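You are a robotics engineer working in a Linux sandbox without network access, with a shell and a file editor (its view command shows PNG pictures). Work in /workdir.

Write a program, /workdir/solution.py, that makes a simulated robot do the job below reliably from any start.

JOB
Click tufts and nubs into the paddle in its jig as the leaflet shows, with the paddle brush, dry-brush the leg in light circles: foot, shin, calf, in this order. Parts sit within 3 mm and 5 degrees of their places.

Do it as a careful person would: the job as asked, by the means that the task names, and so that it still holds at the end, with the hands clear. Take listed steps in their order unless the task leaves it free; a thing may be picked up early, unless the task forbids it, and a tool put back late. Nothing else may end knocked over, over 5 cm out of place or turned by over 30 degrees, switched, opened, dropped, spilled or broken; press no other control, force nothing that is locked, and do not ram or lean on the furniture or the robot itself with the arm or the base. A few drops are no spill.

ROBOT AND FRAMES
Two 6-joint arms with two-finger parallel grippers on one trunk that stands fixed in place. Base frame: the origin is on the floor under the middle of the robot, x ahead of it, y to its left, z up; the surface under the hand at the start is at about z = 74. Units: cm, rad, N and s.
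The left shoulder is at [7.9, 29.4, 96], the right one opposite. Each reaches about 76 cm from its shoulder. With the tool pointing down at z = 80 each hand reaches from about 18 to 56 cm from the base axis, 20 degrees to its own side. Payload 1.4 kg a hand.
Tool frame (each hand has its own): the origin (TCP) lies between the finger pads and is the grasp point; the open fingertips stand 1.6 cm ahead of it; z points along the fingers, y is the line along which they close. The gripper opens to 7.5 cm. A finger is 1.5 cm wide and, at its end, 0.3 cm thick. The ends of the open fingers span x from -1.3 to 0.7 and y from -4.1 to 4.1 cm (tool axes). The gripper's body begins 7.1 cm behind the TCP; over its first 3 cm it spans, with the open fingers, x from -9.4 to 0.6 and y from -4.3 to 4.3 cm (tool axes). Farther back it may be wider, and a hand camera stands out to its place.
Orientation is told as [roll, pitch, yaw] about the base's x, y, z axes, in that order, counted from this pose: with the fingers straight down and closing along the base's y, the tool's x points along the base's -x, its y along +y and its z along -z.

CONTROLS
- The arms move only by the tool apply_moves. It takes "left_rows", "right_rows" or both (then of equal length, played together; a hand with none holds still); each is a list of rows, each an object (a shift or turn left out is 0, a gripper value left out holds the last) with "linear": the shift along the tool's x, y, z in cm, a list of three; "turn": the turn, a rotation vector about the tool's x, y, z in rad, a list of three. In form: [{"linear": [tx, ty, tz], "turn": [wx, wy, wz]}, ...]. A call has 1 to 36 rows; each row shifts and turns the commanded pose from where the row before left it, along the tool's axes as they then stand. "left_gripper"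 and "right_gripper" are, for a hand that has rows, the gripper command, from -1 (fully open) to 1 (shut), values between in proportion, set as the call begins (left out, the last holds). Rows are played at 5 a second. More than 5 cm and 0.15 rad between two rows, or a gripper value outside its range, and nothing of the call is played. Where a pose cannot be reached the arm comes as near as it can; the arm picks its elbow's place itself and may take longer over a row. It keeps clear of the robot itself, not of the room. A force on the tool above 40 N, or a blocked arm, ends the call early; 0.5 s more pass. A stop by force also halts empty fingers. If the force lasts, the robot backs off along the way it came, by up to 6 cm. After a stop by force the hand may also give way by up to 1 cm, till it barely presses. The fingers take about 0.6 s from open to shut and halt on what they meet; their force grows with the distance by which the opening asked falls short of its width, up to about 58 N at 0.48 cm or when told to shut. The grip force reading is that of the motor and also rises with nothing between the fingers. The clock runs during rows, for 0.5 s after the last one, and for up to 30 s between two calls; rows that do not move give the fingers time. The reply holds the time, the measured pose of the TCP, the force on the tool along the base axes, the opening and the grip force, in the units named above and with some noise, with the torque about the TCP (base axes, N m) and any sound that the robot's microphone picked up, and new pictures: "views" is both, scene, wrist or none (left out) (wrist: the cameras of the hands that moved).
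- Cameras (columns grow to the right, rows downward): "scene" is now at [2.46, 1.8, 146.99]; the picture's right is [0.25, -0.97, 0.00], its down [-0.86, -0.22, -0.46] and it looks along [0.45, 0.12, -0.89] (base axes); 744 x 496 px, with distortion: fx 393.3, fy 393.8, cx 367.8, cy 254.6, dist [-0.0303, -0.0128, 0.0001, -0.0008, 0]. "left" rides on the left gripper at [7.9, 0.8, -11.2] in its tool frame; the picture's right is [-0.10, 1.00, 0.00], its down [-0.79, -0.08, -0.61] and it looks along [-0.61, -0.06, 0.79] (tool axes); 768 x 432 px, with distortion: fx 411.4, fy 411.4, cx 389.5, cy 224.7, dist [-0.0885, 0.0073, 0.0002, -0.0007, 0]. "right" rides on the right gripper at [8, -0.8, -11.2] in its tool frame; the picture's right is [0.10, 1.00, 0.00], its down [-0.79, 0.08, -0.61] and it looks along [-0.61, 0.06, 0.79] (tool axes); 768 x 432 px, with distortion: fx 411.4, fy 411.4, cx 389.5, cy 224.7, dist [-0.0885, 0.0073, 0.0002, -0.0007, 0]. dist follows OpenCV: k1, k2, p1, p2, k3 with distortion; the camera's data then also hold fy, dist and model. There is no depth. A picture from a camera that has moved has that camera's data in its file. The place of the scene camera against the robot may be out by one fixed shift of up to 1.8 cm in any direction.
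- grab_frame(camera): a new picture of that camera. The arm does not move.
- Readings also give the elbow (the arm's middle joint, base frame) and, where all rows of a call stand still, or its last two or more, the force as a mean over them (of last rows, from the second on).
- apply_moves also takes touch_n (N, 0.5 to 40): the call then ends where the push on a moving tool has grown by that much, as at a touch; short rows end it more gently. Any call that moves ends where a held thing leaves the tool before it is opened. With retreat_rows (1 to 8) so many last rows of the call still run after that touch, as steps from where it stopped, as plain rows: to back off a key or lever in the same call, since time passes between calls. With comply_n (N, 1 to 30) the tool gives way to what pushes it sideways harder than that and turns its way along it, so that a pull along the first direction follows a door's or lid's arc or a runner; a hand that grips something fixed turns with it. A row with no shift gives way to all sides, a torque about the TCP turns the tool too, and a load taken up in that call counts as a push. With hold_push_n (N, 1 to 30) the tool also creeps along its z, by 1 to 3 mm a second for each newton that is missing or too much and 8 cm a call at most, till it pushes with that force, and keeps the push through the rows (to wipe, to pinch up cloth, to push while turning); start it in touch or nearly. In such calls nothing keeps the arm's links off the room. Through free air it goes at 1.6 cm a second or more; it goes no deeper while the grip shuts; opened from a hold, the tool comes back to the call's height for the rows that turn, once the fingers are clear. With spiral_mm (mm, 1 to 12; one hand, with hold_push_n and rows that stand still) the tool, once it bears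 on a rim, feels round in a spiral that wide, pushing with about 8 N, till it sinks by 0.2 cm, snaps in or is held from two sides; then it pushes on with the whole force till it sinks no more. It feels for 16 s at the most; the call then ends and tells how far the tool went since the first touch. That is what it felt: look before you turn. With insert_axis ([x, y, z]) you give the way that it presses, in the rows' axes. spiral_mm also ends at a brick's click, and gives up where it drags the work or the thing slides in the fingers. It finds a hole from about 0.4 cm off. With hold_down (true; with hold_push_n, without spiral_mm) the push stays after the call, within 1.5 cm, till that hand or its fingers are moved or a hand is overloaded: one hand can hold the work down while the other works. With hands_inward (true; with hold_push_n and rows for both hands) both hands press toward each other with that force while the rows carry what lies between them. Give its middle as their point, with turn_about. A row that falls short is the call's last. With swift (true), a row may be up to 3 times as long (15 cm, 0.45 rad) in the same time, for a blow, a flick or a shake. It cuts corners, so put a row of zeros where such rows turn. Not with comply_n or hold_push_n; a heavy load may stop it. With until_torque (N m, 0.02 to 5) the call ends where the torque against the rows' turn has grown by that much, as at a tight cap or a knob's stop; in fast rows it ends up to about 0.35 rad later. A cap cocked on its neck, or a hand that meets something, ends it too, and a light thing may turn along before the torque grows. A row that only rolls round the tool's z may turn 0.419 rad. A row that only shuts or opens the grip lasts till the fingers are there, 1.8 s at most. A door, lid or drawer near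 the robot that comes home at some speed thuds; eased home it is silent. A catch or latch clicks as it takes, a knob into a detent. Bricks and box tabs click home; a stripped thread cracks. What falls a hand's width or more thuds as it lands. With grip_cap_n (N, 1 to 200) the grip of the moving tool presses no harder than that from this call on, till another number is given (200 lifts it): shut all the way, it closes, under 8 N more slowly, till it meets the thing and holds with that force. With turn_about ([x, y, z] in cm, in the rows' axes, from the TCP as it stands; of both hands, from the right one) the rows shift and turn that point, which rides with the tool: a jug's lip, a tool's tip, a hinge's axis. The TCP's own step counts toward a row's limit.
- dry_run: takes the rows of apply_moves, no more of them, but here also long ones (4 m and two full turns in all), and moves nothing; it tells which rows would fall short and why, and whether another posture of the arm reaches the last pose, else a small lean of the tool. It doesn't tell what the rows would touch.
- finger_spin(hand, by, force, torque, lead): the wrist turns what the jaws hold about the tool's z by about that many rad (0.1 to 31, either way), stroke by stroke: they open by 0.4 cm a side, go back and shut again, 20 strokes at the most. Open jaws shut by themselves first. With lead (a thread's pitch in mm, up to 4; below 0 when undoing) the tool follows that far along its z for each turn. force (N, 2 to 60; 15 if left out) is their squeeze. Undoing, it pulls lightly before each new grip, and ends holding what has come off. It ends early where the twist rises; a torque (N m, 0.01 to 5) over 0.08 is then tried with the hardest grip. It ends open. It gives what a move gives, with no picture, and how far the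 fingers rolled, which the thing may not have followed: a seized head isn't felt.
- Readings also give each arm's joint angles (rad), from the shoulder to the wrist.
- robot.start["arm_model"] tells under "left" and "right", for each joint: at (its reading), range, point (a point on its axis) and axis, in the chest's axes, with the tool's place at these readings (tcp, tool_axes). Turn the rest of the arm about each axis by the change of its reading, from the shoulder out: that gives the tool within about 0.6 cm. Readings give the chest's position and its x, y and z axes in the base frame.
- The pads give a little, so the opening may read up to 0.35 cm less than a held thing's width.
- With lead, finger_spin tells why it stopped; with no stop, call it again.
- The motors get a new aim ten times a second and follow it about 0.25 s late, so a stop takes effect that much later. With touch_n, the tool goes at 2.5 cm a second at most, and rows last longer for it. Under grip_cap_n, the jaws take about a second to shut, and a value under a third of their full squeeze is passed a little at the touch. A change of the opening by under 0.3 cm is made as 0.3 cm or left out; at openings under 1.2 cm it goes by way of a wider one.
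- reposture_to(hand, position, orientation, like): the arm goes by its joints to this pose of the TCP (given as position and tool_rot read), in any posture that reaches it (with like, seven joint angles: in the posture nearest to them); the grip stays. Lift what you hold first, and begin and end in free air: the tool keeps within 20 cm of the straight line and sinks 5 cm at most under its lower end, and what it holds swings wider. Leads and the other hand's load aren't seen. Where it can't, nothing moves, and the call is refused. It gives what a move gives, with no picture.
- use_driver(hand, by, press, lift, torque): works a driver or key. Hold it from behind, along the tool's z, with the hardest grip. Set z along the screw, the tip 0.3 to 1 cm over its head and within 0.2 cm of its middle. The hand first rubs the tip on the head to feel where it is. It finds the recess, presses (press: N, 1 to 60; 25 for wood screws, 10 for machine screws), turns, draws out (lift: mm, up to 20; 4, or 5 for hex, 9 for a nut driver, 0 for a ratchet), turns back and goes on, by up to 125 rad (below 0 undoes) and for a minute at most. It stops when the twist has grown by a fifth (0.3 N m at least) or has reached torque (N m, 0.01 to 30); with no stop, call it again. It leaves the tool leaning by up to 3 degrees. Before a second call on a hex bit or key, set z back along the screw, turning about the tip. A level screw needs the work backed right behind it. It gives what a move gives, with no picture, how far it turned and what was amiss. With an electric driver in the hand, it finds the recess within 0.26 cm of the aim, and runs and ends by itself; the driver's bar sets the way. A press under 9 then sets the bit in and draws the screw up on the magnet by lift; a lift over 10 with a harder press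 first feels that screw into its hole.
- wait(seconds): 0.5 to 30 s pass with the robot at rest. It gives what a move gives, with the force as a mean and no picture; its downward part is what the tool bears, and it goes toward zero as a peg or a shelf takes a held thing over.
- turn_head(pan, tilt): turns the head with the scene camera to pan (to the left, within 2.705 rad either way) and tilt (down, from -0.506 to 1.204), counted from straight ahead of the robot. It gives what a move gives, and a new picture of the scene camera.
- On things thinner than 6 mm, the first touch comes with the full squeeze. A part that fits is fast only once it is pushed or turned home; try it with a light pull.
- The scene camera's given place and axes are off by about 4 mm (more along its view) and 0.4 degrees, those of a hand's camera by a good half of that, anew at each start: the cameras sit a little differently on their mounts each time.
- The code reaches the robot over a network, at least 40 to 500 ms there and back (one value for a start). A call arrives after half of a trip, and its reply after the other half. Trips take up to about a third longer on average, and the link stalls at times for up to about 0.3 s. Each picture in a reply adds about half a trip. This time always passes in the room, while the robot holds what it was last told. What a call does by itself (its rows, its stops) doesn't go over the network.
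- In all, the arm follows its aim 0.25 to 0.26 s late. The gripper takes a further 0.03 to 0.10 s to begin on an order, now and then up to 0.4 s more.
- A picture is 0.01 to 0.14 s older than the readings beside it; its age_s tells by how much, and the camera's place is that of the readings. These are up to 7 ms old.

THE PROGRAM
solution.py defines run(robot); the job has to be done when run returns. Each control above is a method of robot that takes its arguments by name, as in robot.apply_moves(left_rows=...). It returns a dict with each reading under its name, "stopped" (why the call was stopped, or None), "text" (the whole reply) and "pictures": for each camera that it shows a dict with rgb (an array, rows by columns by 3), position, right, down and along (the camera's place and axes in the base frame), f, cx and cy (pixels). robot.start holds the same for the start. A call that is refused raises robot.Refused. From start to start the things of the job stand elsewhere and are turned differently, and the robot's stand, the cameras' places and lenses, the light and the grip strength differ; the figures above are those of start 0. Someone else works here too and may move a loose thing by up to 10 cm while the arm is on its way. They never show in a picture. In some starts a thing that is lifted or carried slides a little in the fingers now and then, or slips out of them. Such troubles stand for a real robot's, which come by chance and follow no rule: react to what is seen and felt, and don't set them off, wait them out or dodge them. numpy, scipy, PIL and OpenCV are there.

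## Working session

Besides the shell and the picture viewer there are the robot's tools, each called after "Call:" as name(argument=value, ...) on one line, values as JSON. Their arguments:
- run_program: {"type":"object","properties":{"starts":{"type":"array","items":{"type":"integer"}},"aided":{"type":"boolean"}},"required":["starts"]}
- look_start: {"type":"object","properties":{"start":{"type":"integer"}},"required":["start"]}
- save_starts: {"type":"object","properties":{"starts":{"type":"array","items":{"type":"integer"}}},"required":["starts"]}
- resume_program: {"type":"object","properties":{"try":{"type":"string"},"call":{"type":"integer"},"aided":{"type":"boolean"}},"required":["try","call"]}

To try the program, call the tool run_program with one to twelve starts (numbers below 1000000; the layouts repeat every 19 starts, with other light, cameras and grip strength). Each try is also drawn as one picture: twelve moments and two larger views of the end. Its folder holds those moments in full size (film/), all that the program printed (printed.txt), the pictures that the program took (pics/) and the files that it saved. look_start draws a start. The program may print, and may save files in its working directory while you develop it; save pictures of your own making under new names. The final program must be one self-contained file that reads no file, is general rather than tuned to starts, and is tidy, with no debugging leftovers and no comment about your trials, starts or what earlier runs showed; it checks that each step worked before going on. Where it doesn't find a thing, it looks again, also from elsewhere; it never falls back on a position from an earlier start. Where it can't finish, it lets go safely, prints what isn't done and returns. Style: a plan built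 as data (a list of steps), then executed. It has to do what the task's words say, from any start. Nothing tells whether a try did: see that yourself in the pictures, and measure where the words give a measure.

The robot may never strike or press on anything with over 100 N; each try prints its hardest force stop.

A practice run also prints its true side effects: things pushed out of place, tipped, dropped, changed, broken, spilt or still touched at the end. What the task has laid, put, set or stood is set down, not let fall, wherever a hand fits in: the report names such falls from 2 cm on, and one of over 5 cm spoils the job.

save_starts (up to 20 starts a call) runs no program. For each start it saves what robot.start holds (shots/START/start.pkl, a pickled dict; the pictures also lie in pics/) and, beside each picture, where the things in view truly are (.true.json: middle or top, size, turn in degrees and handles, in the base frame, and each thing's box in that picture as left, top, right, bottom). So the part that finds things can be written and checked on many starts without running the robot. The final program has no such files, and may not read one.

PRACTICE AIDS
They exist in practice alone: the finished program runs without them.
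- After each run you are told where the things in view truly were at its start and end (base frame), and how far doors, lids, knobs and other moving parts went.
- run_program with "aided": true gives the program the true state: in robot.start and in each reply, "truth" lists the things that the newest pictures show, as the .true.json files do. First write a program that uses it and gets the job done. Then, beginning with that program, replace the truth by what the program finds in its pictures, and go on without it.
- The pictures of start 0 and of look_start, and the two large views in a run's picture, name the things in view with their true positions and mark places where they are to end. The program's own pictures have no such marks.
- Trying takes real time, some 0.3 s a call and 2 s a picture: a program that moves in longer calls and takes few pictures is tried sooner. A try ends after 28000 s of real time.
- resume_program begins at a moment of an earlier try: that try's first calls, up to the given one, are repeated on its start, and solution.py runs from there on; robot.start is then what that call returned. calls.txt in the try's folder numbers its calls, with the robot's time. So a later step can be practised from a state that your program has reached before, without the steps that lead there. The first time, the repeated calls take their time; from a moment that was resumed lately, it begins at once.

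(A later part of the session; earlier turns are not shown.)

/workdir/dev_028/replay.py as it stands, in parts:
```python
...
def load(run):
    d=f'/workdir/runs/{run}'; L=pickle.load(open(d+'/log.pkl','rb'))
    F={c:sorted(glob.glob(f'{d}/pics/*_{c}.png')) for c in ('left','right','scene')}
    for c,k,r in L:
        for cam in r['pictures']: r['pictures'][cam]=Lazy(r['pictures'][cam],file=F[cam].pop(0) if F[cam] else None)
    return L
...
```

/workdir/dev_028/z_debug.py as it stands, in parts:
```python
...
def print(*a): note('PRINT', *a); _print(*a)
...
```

```bash
cd /workdir; cat dev/seq.py | head -60; python3 dev/seq.py 028 | cut -c1-230
```

```text
"""miss sequences of picks and insertions: seq.py RUNID [PICK|INSERT]"""
import sys,glob,re,numpy as np
vec=lambda s:np.array([float(x) for x in re.findall(r'-?\d+\.?\d*',s)])
what=sys.argv[2] if len(sys.argv)>2 else 'INSERT'
for d in sorted(glob.glob(f'runs/{sys.argv[1]}*')):
    try: T=open(d+'/notes.txt').read()
    except: continue
    for blk in re.split(r'\n(?=%s)'%what,T)[1:]:
        head=blk.split('\n')[0]
        blk=re.split(r'\n(?===|PRINT|PRESS_HOME|PICK|INSERT|FIND|SIDE_V)',blk)[0]
        out=[];n0=None
        for c in re.split(r'\n(?=  #)',blk)[1:]:
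            n=int(re.match(r'  #(\d+)',c)[1]); n0=n0 or n; F=re.search(r'F\[(.*?)\]',c); m=re.findall(r'miss \[(.*?)\]',c)
            if m: out.append('%d,%d,%d'%tuple(np.round(vec(m[0])*100))+('F%d'%vec(F[1])[2] if vec(F[1])[2]>3 else ''))
            if 'snap' in c: out.append('S')
        if len(out)>1 or what=='PICK': print(d[14:],n0,vec(head)[-2:] if what=='INSERT' else vec(head)[-3:-1],' '.join(out))
112 13 [0.   0.31] -30,24,-287 -7,8,-128 -8,1,-120 5,-4,-43 4,-2,-15F8 S
112 26 [0.38 0.37] 19,9,-240 4,6,-129 1,7,-52 1,4,-11F8 S
112 39 [-0.26  0.48] -2,38,-196 -11,13,-118 -11,11,-119 -4,-4,-129 5,0,-38 3,-1,-14F10 S
112 54 [-0.01  0.41] 19,35,-290 3,0,-125 5,-2,-35 5,-2,-13F9 S
112 65 [1.01 0.38] 14,35,-251 -16,7,-163 -11,2,-144 6,-7,-101 1,6,-55 3,4,-12F6 S
112 79 [-0.38  0.29] 8,-2,-276 -5,7,-135 2,3,-30 0,4,-2F8 S
112 92 [0.   0.48] 26,44,-174 -6,12,-139 2,-5,-149 0,-2,-37 -2,-1,-10F6 S
112 106 [-0.25  0.29] 8,-1,-265 -9,3,-140 5,-2,-123 3,-2,-24 3,-2,-12F6 S
112 118 [0.5  0.29] 24,12,-244 -20,-4,-147 -11,6,-135 6,-5,-110 -6,2,-36 -3,1,-7F9 S
112 131 [-0.01  0.3 ] 8,10,-267 3,-5,-118 3,-3,-23 -1,0,-7F4 S
112 145 [-0.38  0.44] 15,48,-214 5,15,-93 -10,-11,-148 -9,-8,-144 5,3,-77F9 17,2,-22F12 S
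112 158 [-0.11  0.52] 12,21,-196 1,19,-121 9,20,-98 -8,1,-132 5,2,-41 4,3,-16F5 S
113 13 [-0.    0.26] -28,2,-260 5,-6,-127 3,-4,-47 2,-2,-11F9 S
113 24 [0.38 0.26] 8,7,-254 -1,-14,-119 -6,15,-130 16,8,-112 13,-4,-112 3,0,-25 2,1,-10F6 S
113 39 [0.38 0.28] 1,8,-264 6,-1,-115 3,0,-39 6,0,-12F8 S
113 50 [0.   0.28] 0,-13,-261 21,7,-148 17,-11,-122 9,-8,-123 6,-2,-38 6,-2,-12F9 S
113 63 [-1.26  0.27] -18,-18,-257 -8,-4,-117 6,5,-41 7,4,1F4 S
113 75 [-0.5   0.27] -21,1,-297 0,-2,-116 -3,1,-28 2,1,-2F8 S
113 87 [-0.    0.33] -10,3,-264 -2,-9,-117 2,-6,-122 6,0,-22 5,0,-12F9 S
113 99 [-0.38  0.28] 10,1,-254 18,-6,-114 -6,6,-130 1,-3,-33 1,-2,-11F7 S
113 111 [0.51 0.29] 19,-7,-264 11,1,-122 0,-1,-121 1,0,-16 0,0,-14F9 S
113 124 [0.   0.27] 10,-1,-266 -7,1,-121 0,2,-22 0,3,-10F7 S
113 138 [-0.52  0.44] 3,47,-168 4,12,-102 4,10,-108 -3,-13,-163 -12,-10,-149 -10,-8,-86 1,1,-82F10 3,0,-79F18
113 164 [0.13 0.28] 27,11,-238 2,7,-129 11,1,-29 10,1,-14F9 S
115 13 [0.01 0.34] 6,-25,-241 -16,0,-129 6,3,-120 1,4,-52F4 3,-1,-12F10 S
115 25 [0.13 0.26] 20,26,-255 -2,-13,-123 -10,-9,-121 9,5,-121 5,4,-21 4,4,-10F8 S
115 41 [0.12 0.41] -10,18,-273 -1,-9,-142 4,-2,-27 3,-1,-13F7 S
115 52 [-0.01  0.43] 18,10,-269 0,-1,-114 4,-1,-55F3 5,-1,-12F10 S
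115 65 [0.87 0.52] 32,29,-240 -8,-5,-157 -17,6,-120 27,-8,-108 25,-1,-99 16,-11,-68 8,5,-44 3,6,-13F3 S
115 80 [-0.51  0.33] 40,-13,-214 -5,16,-169 12,-6,-119 5,-2,-113 -4,12,-64 0,0,-8F8 S
115 94 [-0.12  0.28] -11,9,-250 -1,-1,-128 -11,2,-42 -6,1,1F5 S
115 106 [0.5  0.27] -20,20,-246 22,2,-136 12,-12,-113 -5,2,-137 7,2,-21 5,2,-14F4 S
115 119 [0.24 0.29] 27,13,-231 -22,5,-134 17,-4,-108 -15,2,-122 -3,0,-137 0,5,-35 -1,5,-14F9 S
115 133 [-0.01  0.3 ] 20,4,-259 -16,19,-109
115 156 [0.5 0.3] 12,28,-256 -2,-5,-123 2,-1,-24 3,0,-12F8 S
115 169 [-0.13  0.64] 22,-3,-251 -3,-2,-119 6,-1,-63F10 -69,13,-63F17
115 180 [0.71 0.75] -11,0,-178 -3,2,-120 6,-9,-11 36,-22,5F3
115 196 [-0.13  0.3 ] 22,-9,-248 6,9,-123 -10,6,-116 4,-3,-125 0,2,-44 1,1,-9F6 S
116 13 [-0.01  0.53] -22,6,-281 0,2,-130 8,-1,-32 3,1,-14F6 S
116 24 [0.14 0.64] 27,18,-260 -11,-4,-128 -3,-9,-120 -3,-7,-60F5 4,-2,-4F11 S
116 37 [-0.14  0.55] 16,40,-200 -12,15,-120 -4,4,-120 0,3,-59F4 2,1,-15F11 S
116 52 [0.02 0.61] 22,-9,-257 -2,3,-135 7,-2,-52 5,-3,-14F7 S
116 63 [-0.12  0.57] 31,-18,-248 -27,14,-140 2,1,-126 3,0,-42 1,0,-9F8 S
116 75 [-0.25  0.69] -24,4,-262 -19,10,-147 2,1,-137 0,5,-33 -3,6,-8F6 S
116 89 [-0.01  0.51] 52,4,-209 -12,23,-126 -27,8,-133 14,1,-66 -5,-3,-132 2,1,-48 2,0,-13F7 S
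116 105 [0.   0.39] -1,18,-263 -1,-2,-137 -1,-1,-18 -3,0,-7F4 S
116 118 [-0.26  0.62] 23,39,-211 -3,-14,-111 4,-6,-118 4,-1,-31 1,-1,-8F4 S
116 132 [0.23 0.45] 44,7,-164 -23,23,-209 -6,0,-126 -15,8,-71 -3,0,-9F10 S
116 146 [-0.38  0.49] 15,11,-219 -11,-7,-133 2,2,-113 1,-1,-43 -3,-3,-8F9 S
116 171 [ 1.39 -0.6 ] -28,-35,-195 -4,13,-108 -6,12,-133 -7,2,-123 2,8,-33 4,6,9F3
116 190 [0.13 0.52] -4,13,-235 -8,16,-154 -8,4,-135 5,-1,-34F3 1,1,-9F8 S
117 13 [0.   0.27] -28,27,-258 -16,5,-133 6,-1,-125 3,8,-56F3 4,1,-12F13 S
117 26 [0.26 0.27] 10,13,-257 -10,-1,-120 -7,-2,-107 1,3,-23 5,3,-9F9 S
117 38 [0.38 0.32] 12,16,-247 -18,7,-128 0,0,-123 5,1,-36 4,1,-13F10 S
117 50 [0.   0.28] 26,13,-268 -8,-2,-129 5,-2,-33 5,-2,-13F7 S
117 61 [-1.25  0.27] -16,-5,-261 -7,15,-116 11,4,-116 -5,2,-133 -1,2,-36 5,2,0F7 S
117 74 [-0.5   0.27] -19,9,-277 9,-3,-100 -13,0,-116 -4,-1,-118 -3,0,-31 -5,2,-1F6 S
117 87 [0.   0.26] -1,-6,-255 -8,-4,-129 6,0,-33 5,0,-11F10 S
117 98 [-0.25  0.37] 17,3,-250 -16,1,-115 -2,1,-121 4,0,-33 2,-1,-10F12 S
117 110 [0.51 0.27] 22,20,-252 5,8,-120 -1,3,-32 -1,2,-13F8 S
117 122 [-0.    0.29] 7,12,-262 -3,3,-112 1,-1,-33 1,-1,-10F9 S
117 133 [0.64 0.29] 9,25,-224 9,2,-135 9,2,-51 8,2,-15F12 S
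117 144 [-0.02  0.52] 15,-5,-220 -6,7,-143 11,-2,-27 4,2,-13F15 S
39 14 [-0.01  0.34] 1,-11,-245 -1,-9,-125 3,-4,-25 1,-3,-14F8 S
39 25 [0.13 0.28] -4,4,-262 0,4,-125 4,4,-39 3,4,-11F10 S
39 36 [0.13 0.4 ] 5,10,-259 -13,1,-148 -6,-5,-121 -1,0,-59F5 7,1,-4F13 S
39 48 [-0.02  0.42] 25,7,-251 -1,8,-128 -5,9,-74F9 -6,7,-70F17
39 67 [0.89 0.51] 28,10,-262 -19,0,-128 11,-9,-98 -2,7,-123 3,4,-38 1,2,-10F8 S
39 80 [-0.63  0.33] 38,7,-246 -24,2,-131 5,1,-108 3,0,-41 1,1,-8F5 S
39 93 [-0.13  0.28] -9,0,-255 -1,8,-124 1,5,-48F3 0,1,-6F6 S
39 104 [0.5  0.28] 13,15,-260 -5,4,-126 4,4,-35 4,4,-14F7 S
39 115 [0.25 0.3 ] 12,10,-238 -5,0,-130 -4,2,-38 -4,2,-13F9 S
39 126 [-0.01  0.3 ] 21,7,-250 -4,13,-126 -25,1,-118 4,-4,-111 5,0,-42 3,1,-12F7 S
39 139 [0.5 0.3] 11,17,-244 -7,-7,-144 1,-4,-118 4,3,-22 4,3,-13F6 S
39 153 [-0.13  0.63] 9,2,-257 -14,-3,-122 11,1,-113 6,1,-118 7,0,-60F6 -85,18,-59F15
39 166 [-0.    0.75] 19,-23,-168F3 2,7,-106 1,1,-29 -3,-2,6F12
39 181 [-0.13  0.29] 8,11,-252 6,1,-118 4,2,-31 2,2,-12F7 S
40 13 [-0.01  0.53] -2,0,-291 2,-8,-113 -4,9,-62F5 -1,2,-52F15
46 13 [0.01 0.27] -18,21,-261 -3,8,-117 -7,-1,-119 -1,-2,-33 0,0,-11F8 S
46 25 [0.13 0.26] -11,25,-263 5,3,-131 5,2,-33 4,2,-13F8 S
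46 36 [0.12 0.29] -2,7,-254 3,7,-122 6,5,-33 5,6,-12F9 S
46 47 [-0.01  0.3 ] 12,16,-241 -2,4,-127 7,0,-26 6,1,-14F6 S
46 58 [0.88 0.27] 19,24,-233 -14,6,-142 -5,0,-125 4,-1,-33 3,0,-9F8 S
46 70 [-0.51  0.28] -9,16,-272 -6,1,-120 3,1,-27 2,0,-8F8 S
46 81 [-0.25  0.29] 8,-7,-236 -18,0,-136 -10,8,-134 7,-4,-123 4,-3,-30 4,-3,-13F8 S
46 94 [0.38 0.29] -1,24,-268 5,2,-118 2,1,-40 3,2,-13F10 S
46 105 [0.25 0.27] 4,19,-247 -1,7,-124 -4,4,-34 -3,4,-12F11 S
46 116 [-0.01  0.29] 0,16,-265 9,6,-114 -8,1,-133 2,2,-29 2,3,-14F8 S
46 129 [0.37 0.29] 15,24,-252 -14,-5,-139 -3,-9,-124 7,0,-36 6,1,-15F9 S
46 141 [-0.27  0.4 ] -10,3,-265 -9,2,-132 3,-3,-123 10,-1,-30 7,-1,-15F10 S
48 14 [0.   0.48] -15,17,-276 -15,6,-136 18,-6,-97 2,-1,-83 2,0,-33 -1,2,-12 S
55 15 [-0.    0.31] -15,14,-300 -11,8,-137 4,-5,-107 8,0,-31 5,0,-15F6 S
55 28 [0.39 0.38] 10,14,-256 7,0,-117 2,4,-31 1,3,-10F8 S
55 41 [-0.25  0.49] -25,39,-211 -3,15,-106 -9,13,-116 7,-6,-95 3,-6,-54F4 3,-3,-13F10 S
55 56 [0.01 0.43] 17,15,-282 -16,3,-140 -1,0,-124 7,-5,-34 6,-4,-15F8 S
55 69 [1.01 0.42] 20,35,-285 0,3,-127 -46,39,-72F4
55 90 [-0.38  0.27] 6,13,-283 -11,1,-143 9,0,-92 0,3,-46 -1,0,-4F7 S
55 105 [0.01 0.49] 22,17,-222 6,-4,-128 4,1,-34 0,-1,-9F5 S
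55 118 [-0.25  0.28] 10,3,-271 7,11,-125 0,-2,-124 2,-3,-37 2,-3,-12F7 S
55 130 [0.51 0.29] 15,18,-265 -6,7,-121 12,1,-119 -8,7,-141 -1,3,-29 -2,4,-9F4 S
55 144 [-0.   0.3] 13,3,-267 11,9,-127 -9,4,-122 0,2,-38 0,3,-6F8 S
55 158 [-0.24  0.41] 13,30,-149 -37,-29,-173 12,14,-129 -2,6,-128 -5,-2,-44 -7,-6,-2F9 S
55 171 [-0.14  0.52] 47,17,-182 -15,12,-146 -1,2,-129 0,-2,-67F4 6,4,-16F12 S
```

```bash
cd /workdir; cat dev/z_debug.py dev/e8.py dev/r0.py
```

```text
# ======== DEV ONLY
import pickle, traceback, time, io, sys
np.set_printoptions(precision=2, suppress=True, linewidth=200, formatter={'float': lambda x: '%.2f' % x})
_LOG = []; _OUT = []; _B = []
def note(*a): _OUT.append(' '.join(str(round(x, 2)) if isinstance(x, float) else str(x) for x in a))
def _wrap(owner, name, after=None, before=None):
    d = globals() if owner is None else None
    if d is not None and name not in d: return
    f = d[name] if d is not None else getattr(owner, name)
    def g(*a, **k):
        pre = before(*a, **k) if before else None
        r = f(*a, **k)
        if after: after(r, pre, *a, **k)
        return r
    if d is not None: d[name] = g
    else: setattr(owner, name, g)
def _strip(r):
    return {**r, 'pictures': {c: {k: v for k, v in p.items() if k != 'rgb'} for c, p in r['pictures'].items()}}
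_N = [0]
def _call(r, pre, link, control, **k):
    _LOG.append((control, k, _strip(r))); _N[0] += len(r['pictures'])
    sides = [s for s in ('left', 'right') if s + '_rows' in k]
    extra = [l for l in r['text'].split('\n') if not l.startswith(('left_', 'right_', 'chest', 'head', 'clock', 'left joints', 'right joints')) and l not in ('done', 'taken', 'moved')]
    note('  #%d p%d t%.1f' % (len(_LOG) - 1, _N[0], r['clock']), control if not sides else '', *['%s%d open %.2f F%s' % (s[0].upper(), len(k[s + '_rows']), r[s + '_opening'], r[s + '_ft_force']) for s in sides], ' | '.join(extra)[:300])
_wrap(Link, '__call__', _call)
_wrap(Arm, 'correct', before=lambda a, seen: note('      fix', apply(seen, FINGERTIP) - apply(a.frame, FINGERTIP), np.degrees(gap(a.frame, seen)[3:]), 'tip', apply(seen, FINGERTIP), 'sup', _S[0]))
_S = [0]
def _fit(r, pre, *a, **k): _S[0] = r.support
_wrap(View, 'fit', _fit)
_wrap(Arm, 'miss', lambda r, pre, a, *x: 'miss' in _OUT[-1] or sys._getframe(2).f_code.co_name == 'nudge' and 0 or note('      miss', r))
_wrap(Bench, 'look', lambda r, pre, b, a: r or note('      LOOK FAILED', _S[0]))
_wrap(Bench, '__init__', lambda r, pre, b, robot: _B.append(b))
_wrap(Bench, 'fit_part', lambda r, pre, b, p, *x: sys._getframe(2).f_code.co_name in ('find_part', 'guesses_for') or note('      part', p.kind, r.support, gap(p.frame, r.frame) * [1, 1, 1, 57, 57, 57], 'paddle', gap(IN_JIG, b.paddle.frame)[[0, 1, 5]] * [1, 1, 57]))
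_wrap(None, 'pick', before=lambda b, a, p, g, *x: note('PICK', a.side, p.kind, p.frame[:3, 3], np.array([heading_of(-g[:3, 0]) - a.bearing(g[:3, 3]), -np.arcsin(g[2, 0]), *x])))
_wrap(None, 'lower_peg', before=lambda b, p, home: note('INSERT', 78.2 if (home() @ p.offset)[2, 3] > 77.2 else 76.6, home()[:3, 3], np.array([heading_of(-home()[:3, 0]) - p.holder.bearing(home()[:3, 3]), -np.arcsin(home()[2, 0])])))
for _n in ('press_home', 'stow', 'lay_down', 'recover', 'let_go', 'find_part', 'find_stray_brush', 'take_brush', 'take_over'): _wrap(None, _n, before=lambda *a, n=_n: note(n.upper()))
_wrap(None, 'view_from_side', lambda r, pre, b, p: note('      SIDE', gap(pre, p.offset) * [1, 1, 1, 57, 57, 57]), lambda b, p: note('SIDE_VIEW') or p.offset)
_wrap(Bench, 'fit', lambda r, *a, **k: sys._getframe(2).f_code.co_name == 'view_from_side' and _OUT.append(_OUT.pop() + ' %.2f' % r.support))
_wrap(None, 'sightings', lambda r, *a: note('      SIGHT', *r))
_wrap(None, 'find_part', lambda r, pre, b, p: note('      FOUND', apply(p.frame, UP * HEIGHT[p.kind] / 2), p.frame[:3, 2]))
_print = print
def print(*a): note('PRINT', *a); _print(*a)
def _step(title, f):
    def g(b, *a):
        note('==', title); return f(b, *a)
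    return g
_run = run
def run(robot):
    global PLAN
    PLAN = [(t, _step(t, f), a) for t, f, a in PLAN]
    _LOG.append(('start', {}, _strip(robot.start))); _N[0] = 2
    try: _run(robot)
    except Exception:
        note(traceback.format_exc()); print(traceback.format_exc()[-600:])
    finally:
        if type(robot).__name__ != 'Replay':
            pickle.dump(_LOG, open('log.pkl', 'wb')); open('notes.txt', 'w').write('\n'.join(_OUT) + '\n')

def _fl(r,pre,b,p): note('      FLAKY',p,float(r)*100,[round(float(_speckle(b,q))*100,1) for q in PATCHES]); tr(b)
_speckle=speckle
_wrap(None,'speckle',_fl)
_wrap(None,'touch_skin',lambda r,pre,b,s,sag:(note('      TOUCH pitch',np.degrees(gap(pre,b.paddle.offset)[4]),'total',gap(BACK_GRIP.tool,inverse(b.paddle.offset))*[1,1,1,57,57,57],'sag',np.round(sag*1000)),tr(b)),lambda b,*x:b.paddle.offset)

def tr(b):
    T=b.link.reply.get('truth',[])
    for t in T:
        if t['name']=='paddle brush':
            F=inverse(b.left.base)@b.paddle.frame; d=np.subtract(t['centre'],t['handles'][0])
            note('      TRUTH',t['centre'],t['tilt'],t['foot_top_z'],'dir',d/norm(d),'mine',apply(b.paddle.frame,(-7.0,0,-.8)),round(float(np.degrees(angle_between(F[:3,2],UP))),1),F[:3,0]); break
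def assume(b):
    b.parts=[Thing(k,pose()) for k,h in LEAFLET]
    for p,(k,h) in zip(b.parts,LEAFLET): p.put(seat(b,h),b.paddle); b.filled[h]=p
def _fb(r,pre,b,a,*x): note('      BRUSH',r,_S[0],gap(pose((-10,0,0)),inverse(pre)@b.paddle.frame@pose((-10,0,0)))*[1,1,1,57,57,57]); tr(b)
_wrap(None,'find_brush',_fb,lambda b,*x:b.paddle.frame)
_wrap(None,'close_on_handle',lambda r,pre,b,a,g:note('      GRIP',gap(g.tool,inverse(b.paddle.offset))*[1,1,1,57,57,57]),lambda b,*x:tr(b))
```

```bash
cd /workdir; cat > dev/tt.py <<'E'
"""truth of parts near the paddle/in the air: tt.py RUN from to"""
import sys,pickle,numpy as np
L=pickle.load(open(f'runs/{sys.argv[1]}/log.pkl','rb'))
P=[t for t in L[0][2]['truth'] if t['name']=='paddle brush'][0]; O=np.array(P['centre'])+(7.1,0,0); O[2]=0
for n in range(int(sys.argv[2]),int(sys.argv[3])+1):
    T=L[n][2].get('truth',[]); out=[]
    if not L[n][1].get('views') and L[n][0]=='apply_moves': continue
    for t in T:
        c=np.round(np.array(t.get('centre',[0,0,0]))-O,1)
        if t['name']=='paddle brush' or (('tuft' in t['name'] or 'nub' in t['name']) and (abs(c[1])<6 or c[2]>78)): out.append('%s%s t%s y%s'%(t['name'][:6],c.tolist(),t.get('tilt'),t.get('turn',t.get('yaw'))))
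    print(n,' | '.join(out))
E
python3 dev/tt.py 028_start40 12 20; python3 dev/tt.py 028_start48 33 42; python3 - <<'E'
import pickle
L=pickle.load(open('/workdir/runs/028_start40/log.pkl','rb'))
print([t for t in L[15][2]['truth'] if 'nub' in t['name'] or 'paddle' in t['name']])
for n in (15,16,17): print(n,L[n][1], L[n][2]['text'][:200], L[n][2]['left_position'])
E
python3 dev/replay.py 3 1.0 crop 028_start40:14,15,16 028_start48:36,37,38
```

```text
12 paddle[-7.1, 0.0, 77.4] t0 y-90.0
13 massag[2.2, 0.0, 82.8] t1 y-63.0 | paddle[-7.1, 0.0, 77.4] t0 y-90.0
14 massag[2.1, 0.1, 79.9] t0 y-63.0 | paddle[-7.1, 0.0, 77.4] t0 y-90.0
15 massag[2.2, -0.1, 79.4] t1 y-63.0 | paddle[-7.1, 0.0, 77.4] t0 y-90.0
16 massag[2.2, -0.1, 79.3] t1 y-63.0 | paddle[-7.1, 0.0, 77.4] t0 y-90.0
18 massag[-14.5, -5.2, 87.8] t14 y-78.0 | paddle[-23.5, -2.8, 88.4] t14 y-106.0
20 massag[-14.5, -5.2, 87.8] t14 y-78.0 | paddle[-23.5, -2.8, 88.4] t14 y-106.0
33 massag[2.2, -0.1, 78.8] t0 y-64.0 | massag[0.1, -0.1, 80.2] t3 y-67.0 | paddle[-7.0, 0.0, 77.4] t0 y-90.0
34 massag[2.2, -0.1, 78.8] t0 y-64.0 | massag[-0.1, 0.1, 79.8] t3 y-67.0 | paddle[-7.0, 0.0, 77.4] t0 y-90.0
35 massag[2.2, -0.1, 78.8] t0 y-64.0 | massag[0.1, 0.1, 80.0] t3 y-67.0 | paddle[-7.0, 0.0, 77.4] t0 y-90.0
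36 massag[2.2, -0.1, 78.8] t0 y-64.0 | massag[0.1, 0.0, 80.1] t4 y-67.0 | paddle[-7.0, 0.0, 77.4] t0 y-90.0
37 massag[2.2, -0.1, 78.8] t0 y-64.0 | massag[0.1, -0.1, 79.4] t4 y-67.0 | paddle[-7.0, 0.0, 77.4] t0 y-91.0
38 massag[2.4, -0.2, 78.8] t0 y-64.0 | massag[0.2, -0.1, 79.2] t4 y-66.0 | paddle[-6.9, -0.1, 77.4] t0 y-91.0
40 massag[-11.1, -6.8, 87.7] t20 y-86.0 | massag[-13.1, -6.1, 88.4] t20 y-88.0 | paddle[-19.7, -3.6, 89.4] t20 y-111.0
42 massag[-11.1, -6.8, 87.7] t20 y-86.0 | massag[-13.1, -6.1, 88.4] t20 y-88.0 | paddle[-19.7, -3.7, 89.4] t20 y-111.0
[{'name': 'massage nub', 'centre': [58.6, 5.2, 79.4], 'size': [1.4, 1.4, 2.6], 'yaw': -63.0, 'tilt': 1, 'foot_top_z': [78.0, 80.7]}, {'name': 'massage nub', 'centre': [49.5, -22.7, 77.2], 'size': [1.4, 1.4, 2.6], 'yaw': -90.0, 'tilt': 0, 'foot_top_z': [75.8, 78.5]}, {'name': 'massage nub', 'centre': [57.0, -6.2, 77.2], 'size': [1.4, 1.4, 2.6], 'yaw': -90.0, 'tilt': 0, 'foot_top_z': [75.8, 78.5]}, {'name': 'paddle brush', 'centre': [49.3, 5.3, 77.4], 'size': [7.9, 26.5, 1.6], 'yaw': -90.0, 'tilt': 0, 'foot_top_z': [76.6, 78.2], 'handles': [[43.5, 5.3, 77.4]]}]
15 {'left_rows': [{'linear': [0.13, -0.02, 0.26], 'turn': [0.0, 0.0, -0.0]}, {'linear': [0.13, -0.03, 0.25], 'turn': [0.0, 0.0, -0.0]}, {'linear': [0.14, -0.02, 0.26], 'turn': [0.0, 0.0, -0.0]}, {'linear': [0, 0, 0]}], 'views': 'wrist'} clock: 37.9
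left_position: [58.13, 4.95, 80.82]
left_tool_rot: [0.049, -0.532, -0.484]
left_ft_force: [0.3, -0.2, 5.7]
left_torque: [-0.03, 0.04, -0.07]
left_opening: 1.19
left_gripper_force: 53.0
lef [58.13, 4.95, 80.82]
16 {'left_rows': [{'linear': [0.17, 0.01, 0.24], 'turn': [0.0, 0.0, -0.0]}, {'linear': [0.17, 0.01, 0.24], 'turn': [0.0, 0.0, -0.0]}, {'linear': [0.17, 0.01, 0.23], 'turn': [0.0, 0.0, -0.0]}, {'linear': [0, 0, 0]}], 'views': 'wrist'} clock: 39.5
left_position: [58.16, 5.1, 80.52]
left_tool_rot: [0.049, -0.534, -0.482]
left_ft_force: [-1.8, 0.6, 15.5]
left_torque: [-0.04, 0.09, -0.05]
left_opening: 1.24
left_gripper_force: 52.7
lef [58.16, 5.1, 80.52]
17 {'left_rows': [{'linear': [-0.34, 0.02, -0.57], 'turn': [-0.0, -0.0, 0.0]}, {'linear': [-0.34, 0.03, -0.58], 'turn': [-0.0, -0.0, 0.0]}, {'linear': [-0.34, 0.02, -0.57], 'turn': [-0.0, -0.0, 0.0]}, {'linear': [-0.68, 0.05, -1.15], 'turn': [-0.0, -0.0, 0.0]}, {'linear': [-0.68, 0.05, -1.14], 'turn': [-0.0, -0.0, 0.0]}, {'linear': [-0.68, 0.04, -1.15], 'turn': [-0.0, -0.0, 0.0]}, {'linear': [1.69, -2.26, -2.08], 'turn': [0.02, 0.0471, 0.0462]}, {'linear': [1.67, -2.38, -1.95], 'turn': [0.02, 0.0472, 0.0461]}, {'linear': [1.65, -2.49, -1.83], 'turn': [0.02, 0.0472, 0.0461]}, {'linear': [1.62, -2.6, -1.7], 'turn': [0.0199, 0.0471, 0.0462]}, {'linear': [1.57, -2.71, -1.57], 'turn': [0.02, 0.0472, 0.0461]}]} clock: 42.5
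left_position: [42.13, 0.02, 89.59]
left_tool_rot: [0.038, -0.302, -0.728]
left_ft_force: [4.0, -4.3, -1.3]
left_torque: [-0.09, -0.05, -0.01]
left_opening: 1.24
left_gripper_force: 53.1
l [42.13, 0.02, 89.59]Traceback (most recent call last):
  File "/workdir/dev/replay.py", line 42, in <module>
    cols,sc=int(sys.argv[1]),float(sys.argv[2]); crop=(0,0,768,432) if sys.argv[3]=='full' else tuple(map(int,sys.argv[3].split(','))); ims=[]
                                                                                                ~~~~~^^^^^^^^^^^^^^^^^^^^^^^^^^^^^^^^^
ValueError: invalid literal for int() with base 10: 'crop'
```

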